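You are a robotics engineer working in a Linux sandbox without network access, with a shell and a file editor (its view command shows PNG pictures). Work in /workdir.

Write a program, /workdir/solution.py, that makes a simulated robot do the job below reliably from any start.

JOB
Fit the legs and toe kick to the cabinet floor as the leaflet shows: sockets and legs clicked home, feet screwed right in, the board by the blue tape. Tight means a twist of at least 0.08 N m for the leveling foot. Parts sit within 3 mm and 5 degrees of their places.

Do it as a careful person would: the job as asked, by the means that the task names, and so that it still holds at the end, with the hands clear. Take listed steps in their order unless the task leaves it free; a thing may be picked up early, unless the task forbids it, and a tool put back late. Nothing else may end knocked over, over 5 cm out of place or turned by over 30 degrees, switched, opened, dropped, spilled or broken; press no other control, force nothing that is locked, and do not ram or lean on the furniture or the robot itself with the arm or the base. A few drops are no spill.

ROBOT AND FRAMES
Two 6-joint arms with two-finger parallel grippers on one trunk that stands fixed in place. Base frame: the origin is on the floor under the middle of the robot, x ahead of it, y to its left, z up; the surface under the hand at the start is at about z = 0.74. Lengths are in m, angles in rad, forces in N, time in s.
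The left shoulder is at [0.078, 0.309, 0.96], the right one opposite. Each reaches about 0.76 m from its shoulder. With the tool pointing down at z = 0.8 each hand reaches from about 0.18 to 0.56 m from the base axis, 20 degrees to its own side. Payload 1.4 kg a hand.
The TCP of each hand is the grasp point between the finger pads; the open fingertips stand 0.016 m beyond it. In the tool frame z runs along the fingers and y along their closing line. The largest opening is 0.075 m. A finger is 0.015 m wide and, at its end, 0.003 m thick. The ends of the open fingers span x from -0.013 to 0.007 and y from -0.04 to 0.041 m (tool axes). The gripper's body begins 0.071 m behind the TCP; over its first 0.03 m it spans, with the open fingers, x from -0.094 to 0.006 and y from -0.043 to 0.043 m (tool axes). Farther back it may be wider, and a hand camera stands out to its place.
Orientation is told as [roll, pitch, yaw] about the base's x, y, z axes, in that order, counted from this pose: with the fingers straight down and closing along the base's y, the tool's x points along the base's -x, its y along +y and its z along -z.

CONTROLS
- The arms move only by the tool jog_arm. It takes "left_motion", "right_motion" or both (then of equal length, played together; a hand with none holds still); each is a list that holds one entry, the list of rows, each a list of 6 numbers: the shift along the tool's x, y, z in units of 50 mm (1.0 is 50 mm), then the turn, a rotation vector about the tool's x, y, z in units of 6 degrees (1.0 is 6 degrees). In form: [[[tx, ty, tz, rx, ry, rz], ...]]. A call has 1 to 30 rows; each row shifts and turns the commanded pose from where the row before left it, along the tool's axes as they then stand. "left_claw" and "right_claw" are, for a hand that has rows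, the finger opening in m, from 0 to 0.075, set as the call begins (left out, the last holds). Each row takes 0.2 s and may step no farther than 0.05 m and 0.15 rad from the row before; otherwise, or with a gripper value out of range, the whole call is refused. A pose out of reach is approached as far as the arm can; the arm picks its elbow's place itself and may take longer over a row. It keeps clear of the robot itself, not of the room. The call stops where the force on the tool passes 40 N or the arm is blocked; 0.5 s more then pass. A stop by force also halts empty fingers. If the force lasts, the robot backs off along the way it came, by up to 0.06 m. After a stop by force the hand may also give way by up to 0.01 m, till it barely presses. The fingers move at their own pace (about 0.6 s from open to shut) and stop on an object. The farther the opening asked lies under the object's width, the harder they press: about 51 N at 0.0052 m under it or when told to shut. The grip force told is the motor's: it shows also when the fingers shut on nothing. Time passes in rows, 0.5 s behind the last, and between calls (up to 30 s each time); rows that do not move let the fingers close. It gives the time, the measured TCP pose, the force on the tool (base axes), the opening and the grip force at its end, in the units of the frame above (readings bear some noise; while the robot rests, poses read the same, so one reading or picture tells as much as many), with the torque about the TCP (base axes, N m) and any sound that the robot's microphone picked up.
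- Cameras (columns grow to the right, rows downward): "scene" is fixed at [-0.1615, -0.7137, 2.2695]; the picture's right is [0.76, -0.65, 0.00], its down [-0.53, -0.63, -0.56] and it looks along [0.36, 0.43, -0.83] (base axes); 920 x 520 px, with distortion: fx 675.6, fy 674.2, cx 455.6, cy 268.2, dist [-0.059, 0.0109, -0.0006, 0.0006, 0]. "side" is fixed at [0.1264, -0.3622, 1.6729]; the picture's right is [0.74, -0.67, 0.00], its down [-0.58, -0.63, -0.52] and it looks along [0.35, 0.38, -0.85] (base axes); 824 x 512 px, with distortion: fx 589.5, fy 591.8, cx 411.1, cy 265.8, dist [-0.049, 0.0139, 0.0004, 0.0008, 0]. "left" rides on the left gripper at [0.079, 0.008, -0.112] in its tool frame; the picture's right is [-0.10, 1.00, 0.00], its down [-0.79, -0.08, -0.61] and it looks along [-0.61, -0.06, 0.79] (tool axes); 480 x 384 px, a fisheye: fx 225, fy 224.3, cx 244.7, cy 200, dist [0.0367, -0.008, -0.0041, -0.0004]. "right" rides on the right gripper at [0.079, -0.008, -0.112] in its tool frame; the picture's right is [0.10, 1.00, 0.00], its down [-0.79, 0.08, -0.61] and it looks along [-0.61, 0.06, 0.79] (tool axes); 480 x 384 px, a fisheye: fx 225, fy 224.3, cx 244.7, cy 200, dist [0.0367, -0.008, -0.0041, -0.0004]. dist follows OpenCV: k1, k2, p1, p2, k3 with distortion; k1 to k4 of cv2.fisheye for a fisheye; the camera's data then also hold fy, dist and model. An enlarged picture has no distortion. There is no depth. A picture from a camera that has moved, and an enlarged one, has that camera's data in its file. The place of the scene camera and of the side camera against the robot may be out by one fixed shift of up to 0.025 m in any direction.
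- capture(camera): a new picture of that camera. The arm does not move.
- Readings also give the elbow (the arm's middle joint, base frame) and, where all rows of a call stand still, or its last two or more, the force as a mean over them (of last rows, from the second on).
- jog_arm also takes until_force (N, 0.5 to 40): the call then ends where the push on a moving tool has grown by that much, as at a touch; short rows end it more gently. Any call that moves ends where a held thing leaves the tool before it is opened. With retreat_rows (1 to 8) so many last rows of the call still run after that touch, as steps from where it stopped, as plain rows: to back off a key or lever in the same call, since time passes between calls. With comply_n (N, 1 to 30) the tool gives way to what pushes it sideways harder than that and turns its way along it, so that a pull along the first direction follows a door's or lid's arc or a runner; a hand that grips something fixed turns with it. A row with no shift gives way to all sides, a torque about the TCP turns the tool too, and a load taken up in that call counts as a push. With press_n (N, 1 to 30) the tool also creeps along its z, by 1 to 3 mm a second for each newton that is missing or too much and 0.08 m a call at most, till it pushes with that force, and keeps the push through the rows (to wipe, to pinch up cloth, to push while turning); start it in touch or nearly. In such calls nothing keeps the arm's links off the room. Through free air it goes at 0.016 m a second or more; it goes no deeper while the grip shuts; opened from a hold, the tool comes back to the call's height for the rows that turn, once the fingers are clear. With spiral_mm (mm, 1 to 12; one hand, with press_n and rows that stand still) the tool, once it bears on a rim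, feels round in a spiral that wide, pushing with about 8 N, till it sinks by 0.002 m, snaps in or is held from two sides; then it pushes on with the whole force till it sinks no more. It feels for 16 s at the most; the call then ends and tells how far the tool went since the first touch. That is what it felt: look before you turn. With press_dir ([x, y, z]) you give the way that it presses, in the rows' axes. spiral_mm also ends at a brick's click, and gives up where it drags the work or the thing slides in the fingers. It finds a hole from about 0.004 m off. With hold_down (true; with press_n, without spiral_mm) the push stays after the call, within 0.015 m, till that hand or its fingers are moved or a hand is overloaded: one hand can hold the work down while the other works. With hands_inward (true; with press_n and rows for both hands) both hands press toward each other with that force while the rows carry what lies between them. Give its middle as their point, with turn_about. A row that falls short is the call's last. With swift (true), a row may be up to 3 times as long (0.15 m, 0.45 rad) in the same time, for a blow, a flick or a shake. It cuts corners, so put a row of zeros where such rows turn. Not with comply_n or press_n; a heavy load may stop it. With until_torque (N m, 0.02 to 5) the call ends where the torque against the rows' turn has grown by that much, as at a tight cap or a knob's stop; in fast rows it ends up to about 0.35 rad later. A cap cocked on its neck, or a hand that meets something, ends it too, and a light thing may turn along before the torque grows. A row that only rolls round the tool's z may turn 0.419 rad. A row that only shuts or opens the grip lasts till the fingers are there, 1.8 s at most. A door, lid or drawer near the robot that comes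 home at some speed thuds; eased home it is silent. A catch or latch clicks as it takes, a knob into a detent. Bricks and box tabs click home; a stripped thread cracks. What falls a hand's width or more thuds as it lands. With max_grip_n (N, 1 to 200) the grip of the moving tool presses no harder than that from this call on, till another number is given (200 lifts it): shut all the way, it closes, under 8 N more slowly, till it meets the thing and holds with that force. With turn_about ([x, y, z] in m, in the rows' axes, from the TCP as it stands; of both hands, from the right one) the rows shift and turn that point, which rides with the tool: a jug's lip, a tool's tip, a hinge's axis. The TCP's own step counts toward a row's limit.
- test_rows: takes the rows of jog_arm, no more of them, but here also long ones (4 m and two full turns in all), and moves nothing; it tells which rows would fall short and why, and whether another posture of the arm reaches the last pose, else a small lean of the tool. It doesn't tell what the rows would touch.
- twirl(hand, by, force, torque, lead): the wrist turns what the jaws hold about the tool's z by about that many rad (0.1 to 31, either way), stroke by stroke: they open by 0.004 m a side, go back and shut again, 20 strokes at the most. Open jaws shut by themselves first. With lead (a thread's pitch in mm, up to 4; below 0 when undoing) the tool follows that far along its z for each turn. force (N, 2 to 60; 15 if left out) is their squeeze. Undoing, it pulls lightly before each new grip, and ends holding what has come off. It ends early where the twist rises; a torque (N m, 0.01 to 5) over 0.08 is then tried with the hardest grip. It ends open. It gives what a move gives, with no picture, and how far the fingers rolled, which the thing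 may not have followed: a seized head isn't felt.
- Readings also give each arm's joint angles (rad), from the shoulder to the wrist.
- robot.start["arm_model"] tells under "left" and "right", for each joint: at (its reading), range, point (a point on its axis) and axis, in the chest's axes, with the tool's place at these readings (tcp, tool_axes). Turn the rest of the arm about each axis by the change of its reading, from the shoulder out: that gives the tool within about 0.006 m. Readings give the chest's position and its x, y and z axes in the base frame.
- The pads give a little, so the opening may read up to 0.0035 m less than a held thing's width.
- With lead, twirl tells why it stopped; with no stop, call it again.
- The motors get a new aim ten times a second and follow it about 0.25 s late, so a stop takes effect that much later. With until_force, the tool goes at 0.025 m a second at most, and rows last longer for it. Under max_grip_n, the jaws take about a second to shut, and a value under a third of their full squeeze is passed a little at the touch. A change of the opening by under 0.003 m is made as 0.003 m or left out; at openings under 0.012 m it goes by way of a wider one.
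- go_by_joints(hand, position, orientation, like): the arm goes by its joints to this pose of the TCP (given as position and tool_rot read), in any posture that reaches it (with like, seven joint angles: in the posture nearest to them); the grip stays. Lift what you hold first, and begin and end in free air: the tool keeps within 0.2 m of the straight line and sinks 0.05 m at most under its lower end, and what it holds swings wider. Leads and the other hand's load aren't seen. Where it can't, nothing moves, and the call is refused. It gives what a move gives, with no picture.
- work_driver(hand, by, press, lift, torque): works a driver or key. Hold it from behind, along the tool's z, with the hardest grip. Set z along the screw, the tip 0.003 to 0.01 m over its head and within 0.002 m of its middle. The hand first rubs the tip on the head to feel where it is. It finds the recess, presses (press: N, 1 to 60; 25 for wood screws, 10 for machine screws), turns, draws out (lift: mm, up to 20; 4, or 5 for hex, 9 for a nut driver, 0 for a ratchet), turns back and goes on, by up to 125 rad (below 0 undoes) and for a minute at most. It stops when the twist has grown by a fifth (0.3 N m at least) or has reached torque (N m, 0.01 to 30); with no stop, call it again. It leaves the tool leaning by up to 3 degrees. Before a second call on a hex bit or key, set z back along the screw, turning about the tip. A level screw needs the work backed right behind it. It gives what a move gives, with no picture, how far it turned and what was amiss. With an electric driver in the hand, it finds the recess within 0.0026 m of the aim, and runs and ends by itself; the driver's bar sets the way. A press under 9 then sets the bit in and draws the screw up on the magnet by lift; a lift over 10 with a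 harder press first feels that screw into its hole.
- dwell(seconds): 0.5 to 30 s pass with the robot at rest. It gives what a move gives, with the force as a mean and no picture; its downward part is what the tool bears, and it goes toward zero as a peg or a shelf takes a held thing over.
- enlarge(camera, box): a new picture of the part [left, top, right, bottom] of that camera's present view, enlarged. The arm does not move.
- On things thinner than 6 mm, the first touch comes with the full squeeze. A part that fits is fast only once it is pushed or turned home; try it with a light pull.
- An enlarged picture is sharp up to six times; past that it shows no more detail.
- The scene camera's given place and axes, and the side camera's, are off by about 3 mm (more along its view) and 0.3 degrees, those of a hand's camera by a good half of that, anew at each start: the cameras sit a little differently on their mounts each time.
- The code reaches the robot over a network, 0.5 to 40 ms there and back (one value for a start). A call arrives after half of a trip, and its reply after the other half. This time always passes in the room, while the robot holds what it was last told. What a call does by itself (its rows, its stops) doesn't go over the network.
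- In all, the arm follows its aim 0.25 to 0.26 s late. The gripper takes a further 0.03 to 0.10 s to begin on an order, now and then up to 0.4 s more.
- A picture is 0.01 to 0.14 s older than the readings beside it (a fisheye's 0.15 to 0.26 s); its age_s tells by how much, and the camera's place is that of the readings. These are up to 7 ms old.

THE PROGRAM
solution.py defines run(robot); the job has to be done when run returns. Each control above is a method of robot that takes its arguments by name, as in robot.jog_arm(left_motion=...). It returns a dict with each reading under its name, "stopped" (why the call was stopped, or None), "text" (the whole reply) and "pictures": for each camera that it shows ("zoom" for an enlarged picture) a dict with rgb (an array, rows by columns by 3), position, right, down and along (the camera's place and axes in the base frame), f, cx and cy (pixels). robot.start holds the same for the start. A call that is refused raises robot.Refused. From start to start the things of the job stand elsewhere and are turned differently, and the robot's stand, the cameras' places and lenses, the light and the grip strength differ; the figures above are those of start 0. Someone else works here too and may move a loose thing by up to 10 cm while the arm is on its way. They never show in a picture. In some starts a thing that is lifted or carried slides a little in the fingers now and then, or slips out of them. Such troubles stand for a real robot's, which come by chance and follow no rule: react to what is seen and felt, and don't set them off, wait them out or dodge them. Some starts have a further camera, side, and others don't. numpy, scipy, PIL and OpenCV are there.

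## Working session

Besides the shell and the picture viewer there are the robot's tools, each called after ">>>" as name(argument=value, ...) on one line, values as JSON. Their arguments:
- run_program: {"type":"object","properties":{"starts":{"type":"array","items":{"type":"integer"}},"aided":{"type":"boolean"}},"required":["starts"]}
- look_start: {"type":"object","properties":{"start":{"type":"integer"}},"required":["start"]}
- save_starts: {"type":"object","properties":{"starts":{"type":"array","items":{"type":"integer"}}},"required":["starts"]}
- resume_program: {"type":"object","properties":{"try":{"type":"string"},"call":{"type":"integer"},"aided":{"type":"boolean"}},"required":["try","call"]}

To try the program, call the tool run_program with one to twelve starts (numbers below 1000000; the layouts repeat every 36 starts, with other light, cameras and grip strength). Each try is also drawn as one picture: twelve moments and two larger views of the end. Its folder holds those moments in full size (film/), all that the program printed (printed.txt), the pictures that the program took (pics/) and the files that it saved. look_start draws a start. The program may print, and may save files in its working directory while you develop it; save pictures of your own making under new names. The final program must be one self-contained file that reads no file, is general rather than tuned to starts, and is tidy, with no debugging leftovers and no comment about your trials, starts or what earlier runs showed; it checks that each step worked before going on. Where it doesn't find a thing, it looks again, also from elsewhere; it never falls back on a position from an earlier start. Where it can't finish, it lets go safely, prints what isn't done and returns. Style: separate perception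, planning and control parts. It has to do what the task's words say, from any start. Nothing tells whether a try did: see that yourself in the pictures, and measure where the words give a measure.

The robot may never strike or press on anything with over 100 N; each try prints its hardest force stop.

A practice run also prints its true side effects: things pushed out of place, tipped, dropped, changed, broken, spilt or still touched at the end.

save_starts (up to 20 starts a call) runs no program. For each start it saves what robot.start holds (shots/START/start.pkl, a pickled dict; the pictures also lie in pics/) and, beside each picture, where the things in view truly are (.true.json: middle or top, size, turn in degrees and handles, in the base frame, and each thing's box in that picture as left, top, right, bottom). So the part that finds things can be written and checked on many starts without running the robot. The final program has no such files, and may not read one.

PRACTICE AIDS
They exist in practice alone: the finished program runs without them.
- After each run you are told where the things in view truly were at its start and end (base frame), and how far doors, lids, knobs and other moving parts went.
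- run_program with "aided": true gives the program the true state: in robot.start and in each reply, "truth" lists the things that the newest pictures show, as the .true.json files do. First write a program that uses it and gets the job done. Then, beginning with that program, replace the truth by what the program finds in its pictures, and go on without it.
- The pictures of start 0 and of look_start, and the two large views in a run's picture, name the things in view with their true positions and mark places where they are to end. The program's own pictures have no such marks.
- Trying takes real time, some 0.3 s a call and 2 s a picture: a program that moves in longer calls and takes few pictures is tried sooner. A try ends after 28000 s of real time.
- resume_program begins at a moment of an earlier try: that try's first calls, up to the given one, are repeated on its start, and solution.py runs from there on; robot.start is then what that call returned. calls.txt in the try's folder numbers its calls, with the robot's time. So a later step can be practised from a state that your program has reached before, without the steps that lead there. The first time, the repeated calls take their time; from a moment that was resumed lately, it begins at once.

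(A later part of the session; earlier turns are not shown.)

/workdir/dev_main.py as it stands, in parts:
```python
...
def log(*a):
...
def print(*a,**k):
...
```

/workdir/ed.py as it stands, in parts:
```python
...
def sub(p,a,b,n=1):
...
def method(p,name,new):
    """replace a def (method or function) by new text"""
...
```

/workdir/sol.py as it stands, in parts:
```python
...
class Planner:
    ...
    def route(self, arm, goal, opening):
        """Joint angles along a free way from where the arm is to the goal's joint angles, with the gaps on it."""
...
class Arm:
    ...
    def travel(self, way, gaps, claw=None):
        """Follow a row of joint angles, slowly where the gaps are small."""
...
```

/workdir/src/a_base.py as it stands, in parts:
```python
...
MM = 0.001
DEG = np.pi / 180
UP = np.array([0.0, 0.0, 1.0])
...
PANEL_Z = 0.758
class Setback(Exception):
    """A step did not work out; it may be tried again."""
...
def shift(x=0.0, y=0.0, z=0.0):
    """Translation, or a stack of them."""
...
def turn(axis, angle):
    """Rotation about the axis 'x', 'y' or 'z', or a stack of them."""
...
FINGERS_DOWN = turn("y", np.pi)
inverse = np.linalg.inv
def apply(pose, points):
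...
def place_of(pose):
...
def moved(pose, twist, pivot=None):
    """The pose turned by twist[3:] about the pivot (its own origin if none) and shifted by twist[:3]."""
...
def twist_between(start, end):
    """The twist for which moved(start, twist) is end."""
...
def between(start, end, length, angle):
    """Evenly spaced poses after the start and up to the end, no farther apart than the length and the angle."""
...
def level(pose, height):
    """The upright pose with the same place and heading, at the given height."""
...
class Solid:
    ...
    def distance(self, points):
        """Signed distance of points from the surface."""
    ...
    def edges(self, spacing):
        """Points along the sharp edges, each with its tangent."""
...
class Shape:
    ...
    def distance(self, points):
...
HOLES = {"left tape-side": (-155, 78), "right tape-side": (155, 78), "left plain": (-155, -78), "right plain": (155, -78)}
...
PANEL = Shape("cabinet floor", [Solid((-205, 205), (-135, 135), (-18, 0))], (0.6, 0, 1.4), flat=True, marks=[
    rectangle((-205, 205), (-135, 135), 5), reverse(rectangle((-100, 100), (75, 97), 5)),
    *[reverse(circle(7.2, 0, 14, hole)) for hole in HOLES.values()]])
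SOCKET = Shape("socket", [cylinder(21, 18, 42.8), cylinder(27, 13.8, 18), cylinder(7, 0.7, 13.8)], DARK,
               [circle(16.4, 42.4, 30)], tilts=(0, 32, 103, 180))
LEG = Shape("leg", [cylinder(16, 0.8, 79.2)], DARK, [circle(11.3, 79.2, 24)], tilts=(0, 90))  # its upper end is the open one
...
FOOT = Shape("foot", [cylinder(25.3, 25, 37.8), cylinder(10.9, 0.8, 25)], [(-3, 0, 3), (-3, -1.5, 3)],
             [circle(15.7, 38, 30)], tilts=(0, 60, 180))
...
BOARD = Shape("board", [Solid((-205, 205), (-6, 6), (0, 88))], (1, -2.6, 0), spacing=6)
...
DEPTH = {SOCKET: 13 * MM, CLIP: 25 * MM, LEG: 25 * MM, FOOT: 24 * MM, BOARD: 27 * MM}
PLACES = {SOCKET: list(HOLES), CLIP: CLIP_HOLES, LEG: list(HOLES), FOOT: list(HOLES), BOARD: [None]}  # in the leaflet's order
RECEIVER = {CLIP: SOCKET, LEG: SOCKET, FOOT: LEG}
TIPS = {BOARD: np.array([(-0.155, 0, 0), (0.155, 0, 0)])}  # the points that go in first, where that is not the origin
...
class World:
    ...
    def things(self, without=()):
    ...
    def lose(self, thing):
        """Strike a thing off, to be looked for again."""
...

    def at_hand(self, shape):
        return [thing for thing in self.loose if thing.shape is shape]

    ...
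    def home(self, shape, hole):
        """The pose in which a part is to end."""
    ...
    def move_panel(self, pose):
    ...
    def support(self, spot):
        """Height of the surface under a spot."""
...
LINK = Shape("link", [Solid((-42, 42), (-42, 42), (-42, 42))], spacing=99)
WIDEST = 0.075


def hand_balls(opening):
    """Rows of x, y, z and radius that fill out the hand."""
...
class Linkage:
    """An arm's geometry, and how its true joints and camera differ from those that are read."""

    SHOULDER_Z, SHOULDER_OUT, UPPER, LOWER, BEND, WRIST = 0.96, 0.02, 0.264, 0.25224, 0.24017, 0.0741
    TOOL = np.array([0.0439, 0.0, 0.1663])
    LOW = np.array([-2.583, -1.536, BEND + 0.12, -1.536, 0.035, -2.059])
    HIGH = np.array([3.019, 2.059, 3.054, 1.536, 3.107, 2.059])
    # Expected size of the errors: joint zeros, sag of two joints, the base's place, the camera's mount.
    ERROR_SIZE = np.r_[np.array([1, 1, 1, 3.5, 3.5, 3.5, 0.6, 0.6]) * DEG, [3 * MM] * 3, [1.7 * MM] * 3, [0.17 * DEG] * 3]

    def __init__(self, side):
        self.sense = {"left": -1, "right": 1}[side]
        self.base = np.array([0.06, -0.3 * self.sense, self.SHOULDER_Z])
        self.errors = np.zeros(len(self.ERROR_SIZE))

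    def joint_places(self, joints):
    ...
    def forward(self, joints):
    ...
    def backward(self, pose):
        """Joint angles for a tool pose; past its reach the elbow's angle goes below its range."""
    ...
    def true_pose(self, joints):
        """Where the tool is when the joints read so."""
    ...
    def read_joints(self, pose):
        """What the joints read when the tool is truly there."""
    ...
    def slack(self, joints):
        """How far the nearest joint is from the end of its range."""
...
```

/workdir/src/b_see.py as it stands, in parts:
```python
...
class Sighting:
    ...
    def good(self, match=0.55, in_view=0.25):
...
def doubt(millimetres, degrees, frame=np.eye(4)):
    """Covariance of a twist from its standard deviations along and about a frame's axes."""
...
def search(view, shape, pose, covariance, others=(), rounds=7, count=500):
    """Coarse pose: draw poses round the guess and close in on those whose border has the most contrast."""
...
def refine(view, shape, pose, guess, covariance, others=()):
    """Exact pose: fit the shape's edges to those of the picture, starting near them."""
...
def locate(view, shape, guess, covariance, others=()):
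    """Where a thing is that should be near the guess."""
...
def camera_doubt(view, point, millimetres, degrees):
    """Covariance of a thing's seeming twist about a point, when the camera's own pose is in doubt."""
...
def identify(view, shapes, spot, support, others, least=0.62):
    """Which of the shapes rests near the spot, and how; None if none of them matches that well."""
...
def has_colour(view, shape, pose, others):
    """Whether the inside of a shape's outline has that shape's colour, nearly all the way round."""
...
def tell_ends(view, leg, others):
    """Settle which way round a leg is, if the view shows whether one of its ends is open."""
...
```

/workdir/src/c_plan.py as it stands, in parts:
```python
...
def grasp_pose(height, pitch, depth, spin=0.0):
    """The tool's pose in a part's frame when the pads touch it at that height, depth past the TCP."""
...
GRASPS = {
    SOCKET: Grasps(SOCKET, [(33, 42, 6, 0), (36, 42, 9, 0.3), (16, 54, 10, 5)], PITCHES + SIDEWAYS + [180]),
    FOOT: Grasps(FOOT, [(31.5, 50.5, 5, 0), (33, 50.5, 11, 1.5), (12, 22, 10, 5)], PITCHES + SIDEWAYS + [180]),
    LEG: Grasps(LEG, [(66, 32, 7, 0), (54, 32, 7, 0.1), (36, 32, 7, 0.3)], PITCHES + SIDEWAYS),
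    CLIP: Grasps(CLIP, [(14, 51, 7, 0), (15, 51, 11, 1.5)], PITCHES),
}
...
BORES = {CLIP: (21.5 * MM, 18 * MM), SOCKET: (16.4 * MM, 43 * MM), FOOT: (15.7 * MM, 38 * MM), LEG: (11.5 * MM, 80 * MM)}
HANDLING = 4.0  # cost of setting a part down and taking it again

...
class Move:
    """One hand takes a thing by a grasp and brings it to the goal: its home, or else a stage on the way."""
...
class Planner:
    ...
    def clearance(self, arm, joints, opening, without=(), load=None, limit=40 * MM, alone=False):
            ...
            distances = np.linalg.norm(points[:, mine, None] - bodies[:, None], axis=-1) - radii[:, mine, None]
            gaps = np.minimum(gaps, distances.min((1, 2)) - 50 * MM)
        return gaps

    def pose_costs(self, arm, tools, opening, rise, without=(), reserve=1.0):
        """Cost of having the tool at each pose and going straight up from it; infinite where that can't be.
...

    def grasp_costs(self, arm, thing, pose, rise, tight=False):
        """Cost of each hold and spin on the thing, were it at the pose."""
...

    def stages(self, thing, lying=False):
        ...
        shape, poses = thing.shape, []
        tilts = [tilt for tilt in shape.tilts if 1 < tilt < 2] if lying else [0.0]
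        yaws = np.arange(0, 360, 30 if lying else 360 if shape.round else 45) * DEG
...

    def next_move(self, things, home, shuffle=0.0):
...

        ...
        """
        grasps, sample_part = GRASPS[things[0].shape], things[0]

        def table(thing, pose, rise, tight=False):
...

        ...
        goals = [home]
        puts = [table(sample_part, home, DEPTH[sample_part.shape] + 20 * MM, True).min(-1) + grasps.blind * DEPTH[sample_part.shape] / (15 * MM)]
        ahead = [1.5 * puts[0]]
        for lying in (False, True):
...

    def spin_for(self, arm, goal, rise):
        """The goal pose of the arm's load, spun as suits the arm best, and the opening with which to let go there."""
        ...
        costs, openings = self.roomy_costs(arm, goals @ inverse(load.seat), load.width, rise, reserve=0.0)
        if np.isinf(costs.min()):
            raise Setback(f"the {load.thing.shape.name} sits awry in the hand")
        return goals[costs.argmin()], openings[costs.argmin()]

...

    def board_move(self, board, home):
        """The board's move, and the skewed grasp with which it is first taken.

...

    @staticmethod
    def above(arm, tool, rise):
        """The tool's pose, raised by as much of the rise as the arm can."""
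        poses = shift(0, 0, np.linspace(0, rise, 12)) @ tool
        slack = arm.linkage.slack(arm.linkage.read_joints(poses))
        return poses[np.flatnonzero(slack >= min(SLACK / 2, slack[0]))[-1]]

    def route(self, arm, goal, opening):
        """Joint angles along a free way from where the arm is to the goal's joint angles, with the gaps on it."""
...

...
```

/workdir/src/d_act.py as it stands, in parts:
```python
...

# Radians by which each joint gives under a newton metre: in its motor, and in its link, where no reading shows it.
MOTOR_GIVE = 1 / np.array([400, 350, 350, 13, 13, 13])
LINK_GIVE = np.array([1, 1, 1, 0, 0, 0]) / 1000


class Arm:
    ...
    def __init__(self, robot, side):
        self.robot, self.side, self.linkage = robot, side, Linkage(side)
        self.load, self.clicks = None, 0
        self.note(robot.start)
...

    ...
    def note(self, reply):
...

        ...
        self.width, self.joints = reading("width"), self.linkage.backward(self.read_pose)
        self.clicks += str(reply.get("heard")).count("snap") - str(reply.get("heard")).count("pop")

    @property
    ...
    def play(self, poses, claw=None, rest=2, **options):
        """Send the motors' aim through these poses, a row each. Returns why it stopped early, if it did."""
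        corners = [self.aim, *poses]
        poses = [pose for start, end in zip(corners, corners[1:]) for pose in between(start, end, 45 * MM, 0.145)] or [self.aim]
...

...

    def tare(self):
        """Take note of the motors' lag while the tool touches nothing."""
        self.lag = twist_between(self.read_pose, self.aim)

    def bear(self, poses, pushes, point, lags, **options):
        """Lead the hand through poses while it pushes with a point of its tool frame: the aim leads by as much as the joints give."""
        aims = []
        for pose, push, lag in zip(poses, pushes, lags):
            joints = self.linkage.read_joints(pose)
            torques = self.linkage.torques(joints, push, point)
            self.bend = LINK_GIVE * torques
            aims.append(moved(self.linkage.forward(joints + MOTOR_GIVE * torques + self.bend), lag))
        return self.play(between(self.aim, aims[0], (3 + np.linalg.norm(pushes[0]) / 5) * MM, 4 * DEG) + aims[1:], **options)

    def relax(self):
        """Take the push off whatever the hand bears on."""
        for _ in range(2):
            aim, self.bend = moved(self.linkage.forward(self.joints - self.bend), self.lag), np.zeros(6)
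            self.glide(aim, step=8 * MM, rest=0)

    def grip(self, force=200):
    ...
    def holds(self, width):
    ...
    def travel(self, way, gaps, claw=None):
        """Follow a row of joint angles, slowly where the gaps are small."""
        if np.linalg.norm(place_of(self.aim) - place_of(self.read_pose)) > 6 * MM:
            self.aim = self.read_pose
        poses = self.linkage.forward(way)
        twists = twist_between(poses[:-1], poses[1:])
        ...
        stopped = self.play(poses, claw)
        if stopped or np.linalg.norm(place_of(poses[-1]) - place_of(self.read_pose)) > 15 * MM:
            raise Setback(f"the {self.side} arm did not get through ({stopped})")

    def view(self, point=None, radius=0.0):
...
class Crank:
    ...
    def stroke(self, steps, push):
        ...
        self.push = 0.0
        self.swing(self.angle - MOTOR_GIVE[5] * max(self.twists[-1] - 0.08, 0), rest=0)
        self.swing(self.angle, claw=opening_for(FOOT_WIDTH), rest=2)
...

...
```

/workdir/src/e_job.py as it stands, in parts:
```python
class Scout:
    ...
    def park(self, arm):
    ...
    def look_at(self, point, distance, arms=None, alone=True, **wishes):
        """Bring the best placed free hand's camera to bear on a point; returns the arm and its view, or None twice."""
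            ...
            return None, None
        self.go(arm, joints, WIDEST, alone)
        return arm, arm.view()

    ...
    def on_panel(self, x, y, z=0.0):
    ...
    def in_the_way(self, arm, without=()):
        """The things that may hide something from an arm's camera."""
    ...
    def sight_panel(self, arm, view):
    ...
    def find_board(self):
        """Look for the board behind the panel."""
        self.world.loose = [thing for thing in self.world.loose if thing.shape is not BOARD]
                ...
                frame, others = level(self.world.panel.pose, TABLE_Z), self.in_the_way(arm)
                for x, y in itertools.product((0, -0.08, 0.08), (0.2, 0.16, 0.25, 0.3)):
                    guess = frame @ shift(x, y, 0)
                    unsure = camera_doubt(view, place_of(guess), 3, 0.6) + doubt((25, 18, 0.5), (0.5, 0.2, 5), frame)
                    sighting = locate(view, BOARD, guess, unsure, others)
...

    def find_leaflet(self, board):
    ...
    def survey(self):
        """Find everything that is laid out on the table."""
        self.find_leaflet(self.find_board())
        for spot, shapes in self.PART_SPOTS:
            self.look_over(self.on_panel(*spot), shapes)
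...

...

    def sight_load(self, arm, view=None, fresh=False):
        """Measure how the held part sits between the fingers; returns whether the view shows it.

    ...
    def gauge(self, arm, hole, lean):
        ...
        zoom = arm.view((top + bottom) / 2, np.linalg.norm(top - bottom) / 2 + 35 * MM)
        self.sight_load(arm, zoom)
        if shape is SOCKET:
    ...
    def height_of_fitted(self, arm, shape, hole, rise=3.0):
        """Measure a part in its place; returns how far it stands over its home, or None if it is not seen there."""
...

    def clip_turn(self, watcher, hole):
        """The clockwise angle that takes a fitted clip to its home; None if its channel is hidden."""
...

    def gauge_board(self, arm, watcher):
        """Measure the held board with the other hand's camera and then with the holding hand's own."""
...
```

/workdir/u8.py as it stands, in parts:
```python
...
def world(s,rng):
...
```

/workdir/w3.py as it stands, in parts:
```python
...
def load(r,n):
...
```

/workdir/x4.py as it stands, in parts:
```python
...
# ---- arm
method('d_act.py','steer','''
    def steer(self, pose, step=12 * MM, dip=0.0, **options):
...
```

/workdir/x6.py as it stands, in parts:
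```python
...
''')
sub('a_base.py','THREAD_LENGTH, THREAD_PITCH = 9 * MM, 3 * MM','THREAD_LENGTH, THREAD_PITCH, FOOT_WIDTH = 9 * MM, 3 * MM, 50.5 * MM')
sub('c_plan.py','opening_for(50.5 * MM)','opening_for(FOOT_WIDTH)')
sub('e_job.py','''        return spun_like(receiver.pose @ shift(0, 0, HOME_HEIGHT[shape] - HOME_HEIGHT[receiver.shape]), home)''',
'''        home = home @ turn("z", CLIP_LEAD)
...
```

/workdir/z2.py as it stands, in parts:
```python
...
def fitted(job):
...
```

```bash
cd /workdir && cat > e2.py <<'E'
from ed import *
# ---------------- linkage
sub('a_base.py','''    # Expected size of the errors''','''    # Radians by which each joint gives under a newton metre: in its motor, and in its link, where no reading shows it.
    MOTOR_GIVE = 1 / np.array([400, 350, 350, 13, 13, 13])
    LINK_GIVE = np.array([1, 1, 1, 0, 0, 0]) / 1000
    # Expected size of the errors''')
method('a_base.py','torques','''
    def within_reach(self, pose):
        """The pose, or else the nearest one that the joints' ranges allow."""
        joints = self.backward(pose)
        if self.slack(joints) > 0:
            return pose
        fit = least_squares(lambda angles: twist_between(self.forward(angles), pose) * [1, 1, 1, 0.2, 0.2, 0.2],
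                            np.clip(joints, self.LOW + 0.01, self.HIGH - 0.01), bounds=(self.LOW, self.HIGH), max_nfev=20)
        return self.forward(fit.x)

    def torques(self, joints, push, point):
        """The joints' torques with which the hand pushes so at a point of its tool frame."""
        poses = self.true_pose(joints[..., None, :] + 1e-5 * np.eye(7, 6))
        places = place_of(poses) + np.einsum("...jab,...b->...ja", poses[..., :3, :3], point)
        return (places[..., :6, :] - places[..., 6:, :]) @ push / 1e-5
''')
sub('a_base.py','RECEIVER = {','CLICKING = (SOCKET, LEG)\nRECEIVER = {')
sub('a_base.py','''    def at_hand(self''','''    def unfit(self, shape, hole):
        """Note that a part is not home, though it should still be at its place."""
        self.loose.append(self.fitted.pop((shape, hole)))

    def at_hand(self''')
sub('a_base.py','WIDEST = 0.075','WIDEST = 0.075\nFINGERTIP = np.array([0, 0, 16]) * MM')
# ---------------- control
sub('d_act.py','''# Radians by which each joint gives under a newton metre: in its motor, and in its link, where no reading shows it.
MOTOR_GIVE = 1 / np.array([400, 350, 350, 13, 13, 13])
LINK_GIVE = np.array([1, 1, 1, 0, 0, 0]) / 1000

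''','')
sub('d_act.py','self.load, self.clicks = None, 0','self.load, self.clicks, self.pops = None, 0, 0')
sub('d_act.py','''        self.clicks += str(reply.get("heard")).count("snap") - str(reply.get("heard")).count("pop")
''','''        snaps, pops = (str(reply.get("heard")).count(sound) for sound in ("snap", "pop"))
        self.clicks, self.pops = self.clicks + snaps - pops, self.pops + pops
''')
sub('d_act.py','corners = [self.aim, *poses]','corners = [self.aim, *map(self.linkage.within_reach, poses)]')
method('d_act.py','tare','''
    def tare(self):
        """Take note of the motors' lag while the tool touches nothing. A great one means that the robot has given up the aim."""
        if np.linalg.norm(place_of(self.aim) - place_of(self.read_pose)) > 10 * MM:
            self.aim = self.read_pose
        self.lag = twist_between(self.read_pose, self.aim)
''')
method('d_act.py','bear','''
    def bear(self, poses, pushes, point, lags, **options):
        """Lead the hand through poses while it pushes with a point of its tool frame.

        The aim leads by as much as the joints give; the push is cut down where the wrist has no room for that.
        """
        aims, linkage = [], self.linkage
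        for pose, push, lag in zip(poses, pushes, lags):
            joints = linkage.read_joints(pose)
            torques = linkage.torques(joints, push, point)
            room = np.where(torques > 0, linkage.HIGH - joints, joints - linkage.LOW) - 0.01
            torques *= np.clip((room / (linkage.MOTOR_GIVE * np.abs(torques) + 1e-9))[3:].min(), 0, 1)
            self.bend = linkage.LINK_GIVE * torques
            aims.append(moved(linkage.forward(joints + linkage.MOTOR_GIVE * torques + self.bend), lag))
        return self.play(between(self.aim, aims[0], (3 + np.linalg.norm(pushes[0]) / 5) * MM, 4 * DEG) + aims[1:], **options)
''')
sub('d_act.py','self.angle - MOTOR_GIVE[5]','self.angle - Linkage.MOTOR_GIVE[5]')
sub('d_act.py','''        """Follow a row of joint angles, slowly where the gaps are small."""
        if np.linalg.norm(place_of(self.aim) - place_of(self.read_pose)) > 6 * MM:
            self.aim = self.read_pose
''','''        """Follow a row of joint angles, slowly where the gaps are small. Returns whether the tool got to its end."""
        self.tare()
''')
sub('d_act.py','''        if stopped or np.linalg.norm(place_of(poses[-1]) - place_of(self.read_pose)) > 15 * MM:
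            raise Setback(f"the {self.side} arm did not get through ({stopped})")
''','''        if stopped:
            raise Setback(f"the {self.side} arm did not get through ({stopped})")
        return np.linalg.norm(place_of(poses[-1]) - place_of(self.read_pose)) < 15 * MM
''')
# ---------------- planner
sub('c_plan.py','(36, 32, 7, 0.3)]','(36, 32, 7, 0.3), (15, 32, 7, 0.6)]')
sub('c_plan.py','''            gaps = np.minimum(gaps, distances.min((1, 2)) - 50 * MM)
''','''            distances[..., :2] -= 22 * MM  # the shoulder is stouter than the links
            gaps = np.minimum(gaps, distances.min((1, 2)) - 50 * MM)
''')
sub('c_plan.py','''    def grasp_costs(self''','''    @staticmethod
    def press_costs(arm, tools, home):
        """Cost of pressing a part home with the tool at each pose: the soft wrist needs travel in hand for that."""
        joints = arm.linkage.read_joints(tools)
        aims = joints + Linkage.MOTOR_GIVE * arm.linkage.torques(joints, -28 * UP, place_of(inverse(tools) @ home))
        return 60 * np.maximum(np.maximum(aims - Linkage.HIGH, Linkage.LOW - aims)[..., 3:].max(-1) + 0.02, 0)

    def grasp_costs(self''')
sub('c_plan.py','''        puts = [table(sample_part, home, DEPTH[sample_part.shape] + 20 * MM, True).min(-1) + grasps.blind * DEPTH[sample_part.shape] / (15 * MM)]
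''','''        fits = table(sample_part, home, DEPTH[shape] + 20 * MM, True)
        if shape in CLICKING:
            fits += [self.press_costs(arm, home @ grasps.poses, home) for arm in self.arms]
        puts = [fits.min(-1) + grasps.blind * DEPTH[shape] / (15 * MM)]
''')
sub('c_plan.py','grasps, sample_part = GRASPS[things[0].shape], things[0]','sample_part, shape = things[0], things[0].shape\n        grasps = GRASPS[shape]')
sub('c_plan.py','''        if np.isinf(costs.min()):
            raise Setback(f"the {load.thing.shape.name} sits awry''','''        if load.thing.shape in CLICKING and rise > DEPTH[load.thing.shape] + 10 * MM:
            costs += self.press_costs(arm, goals @ inverse(load.seat), goal)
        if np.isinf(costs.min()):
            raise Setback(f"the {load.thing.shape.name} sits awry''')
sub('c_plan.py','def spin_for(self, arm, goal, rise):','def spin_for(self, arm, goal, rise, pressed=False):')
sub('c_plan.py','if load.thing.shape in CLICKING and rise > DEPTH[load.thing.shape] + 10 * MM:','if pressed:')
sub('c_plan.py','''        tilts = [tilt for''','''        if shape is BOARD:
            return [level(self.world.panel.pose, PANEL_Z)]
        tilts = [tilt for''')
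method('c_plan.py','board_move','''
    def panel_pull(self):
        """An arm, the pose in which its shut fingers hook the panel, and the shift that brings the board's place well within reach.

        None where the panel is near enough as it lies, or has no room to move.
        """
        panel = self.world.panel
        across = panel.pose[:3, 1]
        far = min((place_of(self.world.home(BOARD, None)) - arm.linkage.base) @ across for arm in self.arms)
        others = np.vstack([apply(thing.pose, thing.shape.edges[:, :3]) for thing in self.world.things([panel])])
        lengths = [length for length in np.arange(min(far - 0.505, 38 * MM), 8 * MM, -5 * MM)
                   if PANEL.distance(apply(inverse(shift(*-length * across) @ panel.pose), others)).min() > 8 * MM]
        best = (np.inf,)
        for arm in self.arms if lengths else ():
            bearing = np.arctan2(*(apply(panel.pose, np.array([0, 0.135, 0])) - arm.linkage.base)[1::-1])
            choices = np.array(list(itertools.product((-12, 0, 12), (145, 149, 153, 157), range(10, 56, 5), range(-90, 91, 30))))
            along, behind, pitch, roll = (choices * [MM, MM, DEG, DEG]).T
            tips = place_of(panel.pose @ shift(along, behind, -12 * MM))
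            tools = shift(*tips.T) @ turn("z", bearing) @ turn("y", -pitch) @ FINGERS_DOWN @ shift(*-FINGERTIP) @ turn("z", roll)
            costs = self.pose_costs(arm, tools, 0.0, 25 * MM) + 100 * (behind - 0.145) + (pitch / (25 * DEG)) ** 2 + 40 * np.abs(along)
            if costs.min() < best[0]:
                best = costs.min(), arm, tools[costs.argmin()], -lengths[0] * across
        return best[1:] or None

    def board_move(self, board, home):
        """The board's move, and the skewed grasp with which it is first taken.

        Far out, the fingers can't stand parallel to the board: it is pinched askew, between the tip of one finger
        and the pad of the other, and swings into line as it rises.
        """
        best, balls = (np.inf,), hand_balls(BOARD_OPENING)
        skews, leans = np.arange(-39, 40, 3) * DEG, np.arange(-8, 8.1, 1) * DEG
        depths = np.interp(np.abs(skews), [0, 20 * DEG], [30 * MM, 23 * MM])  # of the lower fingertip under the board's top
        pivots = shift(0, 0, 88 * MM - depths / 2)
        inward = shift(0, 0, (depths * np.cos(skews) - 12 * MM * np.abs(np.sin(skews))) / 2 - FINGERTIP[2])
        for arm, along, spin, pitch in itertools.product(self.arms, np.arange(-120, 121, 30) * MM, (0, np.pi), np.arange(-20, 61, 10) * DEG):
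            hand = shift(along, 0, 0) @ grasp_pose(0, pitch, 0, spin)
            grasps, pinches = pivots @ hand @ inward, pivots @ turn("x", skews) @ hand @ inward
            takes = self.pose_costs(arm, board.pose @ pinches, BOARD_OPENING, 30 * MM, [board]) + (skews / (14 * DEG)) ** 2
            takes[(BOARD.distance(apply(pinches, balls[:, :3])) - balls[:, 3]).min(1) < 4 * MM] = np.inf
            if np.isfinite(takes.min()):
                grasp, goals = grasps[takes.argmin()], home @ turn("x", leans)
                puts = self.pose_costs(arm, goals @ grasp, 30 * MM, DEPTH[BOARD] + 8 * MM, [board]) + (leans / (2 * DEG)) ** 2
                cost = puts.min() + takes.min() + (along / (50 * MM)) ** 2 + self.random.random() / 2
                if cost < best[0]:
                    best = cost, Move(cost, arm, board, grasp, 12 * MM, goals[puts.argmin()], True), pinches[takes.argmin()]
        if len(best) == 1:
            raise Setback("no way was found to bring the board to its place")
        return best[1:]

    def board_lean(self, arm):
        """The least lean against its home with which the arm can put in the board that it holds."""
        leans = turn("x", np.arange(-8, 8.1, 0.5) * DEG)
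        tools = self.world.home(BOARD, None) @ leans @ inverse(arm.load.seat)
        costs = self.pose_costs(arm, tools, 30 * MM, DEPTH[BOARD] + 8 * MM, reserve=0.5) + (leans[:, 2, 1] / (1.5 * DEG)) ** 2
        if np.isinf(costs.min()):
            raise Setback("the board sits awry in the hand")
        return leans[costs.argmin()]
''')
sub('c_plan.py','HANDLING = 4.0','BOARD_OPENING = 60 * MM\nHANDLING = 4.0')
E
python e2.py; python - <<'E'
import re,glob,collections,numpy as np
S=collections.defaultdict(list)
for f in glob.glob('/workdir/runs/029*/log.txt'):
    L=open(f).read().split('\n');first=False
    for l in L:
        if re.search(r'\d take ',l): first=True;continue
        m=re.search(r'see #\d+ (\w+) m([\d.]+) d([\d.]+) v([\d.]+) \[(.*?)\]\[(.*?)\]',l)
        if m and first:
            S[m[1]].append([float(m[2]),float(m[4]),np.linalg.norm([float(x) for x in m[5].split()]),np.linalg.norm([float(x) for x in m[6].split()][:2])]);first=False
for k,v in S.items(): print(k,len(v),np.percentile(v,[0,10,50,90,100],axis=0).round(2).T.tolist())
E
```

```text
socket 24 [[0.74, 0.83, 0.88, 0.95, 0.96], [0.88, 0.95, 1.0, 1.0, 1.0], [0.42, 0.81, 1.77, 2.86, 3.93], [0.0, 0.1, 0.25, 0.98, 3.72]]
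clip 19 [[0.83, 0.86, 0.93, 0.97, 0.99], [1.0, 1.0, 1.0, 1.0, 1.0], [1.97, 2.2, 3.55, 7.35, 14.83], [0.1, 0.22, 0.58, 0.81, 0.89]]
leg 36 [[0.83, 0.86, 0.92, 0.99, 1.0], [0.82, 0.96, 1.0, 1.0, 1.0], [0.37, 1.3, 2.2, 6.16, 58.78], [0.0, 0.12, 0.52, 1.58, 3.13]]
foot 27 [[0.38, 0.61, 0.84, 0.89, 0.92], [0.86, 1.0, 1.0, 1.0, 1.0], [1.57, 1.96, 4.66, 22.8, 25.27], [0.22, 0.33, 0.72, 1.48, 5.0]]
```

```bash
cd /workdir && cat > e2.py <<'E'
from ed import *
# ---------------- scout
method('e_job.py','go','''
    def go(self, arm, joints, claw=None, alone=True, exact=True):
        """Bring an arm to these joint angles, or near them; the other one first gets out of the way."""
        if self.world.panel:
            self.world.move_panel(level(self.world.panel.pose, PANEL_Z))
        for other in self.arms:
            if alone and other is not arm and not other.load:
                self.park(other)
        if not arm.travel(*self.planner.route(arm, joints, max(arm.width, claw or 0)), claw) and exact:
            raise Setback(f"the {arm.side} arm fell short of its goal")
''')
sub('e_job.py','self.go(arm, joints, WIDEST, alone)','self.go(arm, joints, WIDEST, alone, exact=False)')
sub('e_job.py','''        """Look for the board behind the panel."""''','''        """Look for the board behind the panel, and else on it."""''')
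sub('e_job.py','''                for x, y in itertools.product((0, -0.08, 0.08), (0.2, 0.16, 0.25, 0.3)):
                    guess = frame @ shift(x, y, 0)
''','''                guesses = [frame @ shift(x, y, 0) for x, y in itertools.product((0, -0.08, 0.08), (0.2, 0.16, 0.25, 0.3))]
                for guess in guesses + [self.world.home(BOARD, None), self.world.panel.pose] * bool(self.world.fitted):
''')
sub('e_job.py','''        self.find_leaflet(self.find_board())
''','''        self.world.loose = []
        self.find_leaflet(self.find_board())
''')
method('e_job.py','sight','''
    def sight(self, arm, thing, again=False):
        """Measure a loose thing anew, with less doubt if that is done again. If it is gone, strike it off."""
        shape, others, millimetres = thing.shape, self.in_the_way(arm, [thing]), 2.0 if again else 4.0
        if shape is BOARD:
            view, unsure = arm.view(), doubt((millimetres, millimetres, 0.3), (0.1, 0.1, millimetres / 5), thing.pose)
        else:
            view = arm.view(thing.middle, shape.radius + 25 * MM)
            unsure = camera_doubt(view, thing.middle, millimetres, 0.6) + doubt((millimetres, millimetres, 0.5), (0.6, 0.6, millimetres))
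        sighting = locate(view, shape, thing.pose, unsure, others)
        if shape is not BOARD and sighting.match < 0.7 and not again:
            other = identify(view, [shape], thing.middle, self.world.support(thing.middle), others, sighting.match + 0.15)
            if other:
                thing.pose, thing.ends_known = other.pose, other.ends_known
                raise Setback(f"a {shape.name} lies otherwise than it seemed")
        strayed = np.linalg.norm(apply(sighting.pose, shape.middle) - thing.middle) > 12 * MM
        if not sighting.good(0.65 if strayed else 0.5, 0.1) or strayed and not has_colour(view, shape, sighting.pose, others):
            self.world.lose(thing)
            raise Setback(f"a {shape.name} is not where it was")
        thing.pose = sighting.pose
        if not thing.ends_known:
            tell_ends(view, thing, others)
''')
method('e_job.py','sight_load','''
    def sight_load(self, arm, margin, view=None):
        """Measure how the held part sits between the fingers; returns whether the view shows it.

        It keeps its seat unless another one fits the picture better by the margin.
        """
        load, shape = arm.load, arm.load.thing.shape
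        others, guess = self.in_the_way(arm, [load.thing]), arm.pose @ load.seat
        view = view or (arm.view() if shape is BOARD else arm.view(load.thing.middle, shape.radius + 15 * MM))

        def unsure(slide):
            spin = doubt(0.1, (0.1, 0.1, 0.1 if shape is BOARD else 4 * slide), guess)
            askew = 0.3 if shape is BOARD else slide
            return doubt((2.5 * slide, min(1.5, 3 * slide), 2.5 * slide), (askew, 4 * slide, askew), arm.pose) + spin

        best = refine(view, shape, guess, guess, unsure(0.12 if margin else 0.6), others)
        if margin:
            best.pose = guess
        for slide, lead in ((1, margin + 0.04), (3.5, max(margin, 0.25))):
            if best.match + best.detail + lead < 1.95:
                other = locate(view, shape, guess, unsure(slide), others)
                if other.match + other.detail > max(best.match + best.detail + lead, 1.25):
                    best = other
        if best.good(0.55, 0.08):
            load.seat, load.thing.pose = inverse(arm.pose) @ best.pose, best.pose
        return best.good(0.55, 0.08)
''')
sub('e_job.py','self.sight_load(arm, zoom)','self.sight_load(arm, 0.4, zoom)')
sub('e_job.py','''    def clip_turn(self''','''    def check_clicked(self):
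        """After a pop, look which of the parts that were clicked in has come out."""
        for hole in HOLES:
            shape = next((shape for shape in (LEG, SOCKET) if (shape, hole) in self.world.fitted), None)
            arm = shape and (FOOT, hole) not in self.world.fitted and self.look_at(self.world.fitted[shape, hole].middle, 0.3, slant=45 * DEG)[0]
            if arm:
                height = self.height_of_fitted(arm, shape, hole)
                if height is None or height > 2.5 * MM:
                    self.world.unfit(shape, hole)

    def clip_turn(self''')
method('e_job.py','gauge_board','''
    def gauge_board(self, board, eyes, millimetres=5.0):
        """Measure the board against the panel with these arms' cameras; returns whether it was made out.

        The pose that the last of them sees is noted.
        """
        unsure, seen = doubt(np.array([1.6, 0.8, 1]) * millimetres, (2, 2.5, 1), self.world.panel.pose), False
        local = inverse(self.world.panel.pose) @ board.pose
        for eye in eyes:
            view = eye.view() if eye.load else eye.view(self.on_panel(0, 0.06, 0.03), 0.27)
            self.sight_panel(eye, view)
            sighting = locate(view, BOARD, self.world.panel.pose @ local, unsure, self.in_the_way(eye, [board]))
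            if sighting.good(0.5, 0.05):
                local, unsure, seen = inverse(self.world.panel.pose) @ sighting.pose, sighting.covariance + doubt(0.4, 0.1), True
        board.pose = self.world.panel.pose @ local
        return seen

    def gauge_held_board(self, arm, watcher):
        """Measure the held board with the other hand's camera and then with the holding hand's own; returns its home."""
        load = arm.load
        self.sight_panel(arm, arm.view())
        load.thing.pose = arm.pose @ load.seat
        if not self.gauge_board(load.thing, [watcher, arm]):
            raise Setback("the board in the hand can't be made out")
        load.seat = inverse(arm.pose) @ load.thing.pose
        return self.world.home(BOARD, None)
''')
E
python e2.py; grep -n "def in_the_way" -A 10 src/e_job.py
```

```text
93:    def in_the_way(self, arm, without=()):
94-        """The things that may hide something from an arm's camera."""
95-        for other in self.arms:
96-            if other.load:
97-                other.load.thing.pose = other.pose @ other.load.seat
98-        things = self.world.things() + [other.load.thing for other in self.arms if other.load]
99-        things += [part for other in self.arms if other is not arm for part in other.body()]
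100-        return [thing for thing in things if thing not in without and thing.shape not in (PANEL, RACK, LEAFLET)]
101-
102-    def match_panel(self, arm, view):
103-        """Set the panel, with all that is fitted to it, where this view shows it; returns the sighting, or None."""
```

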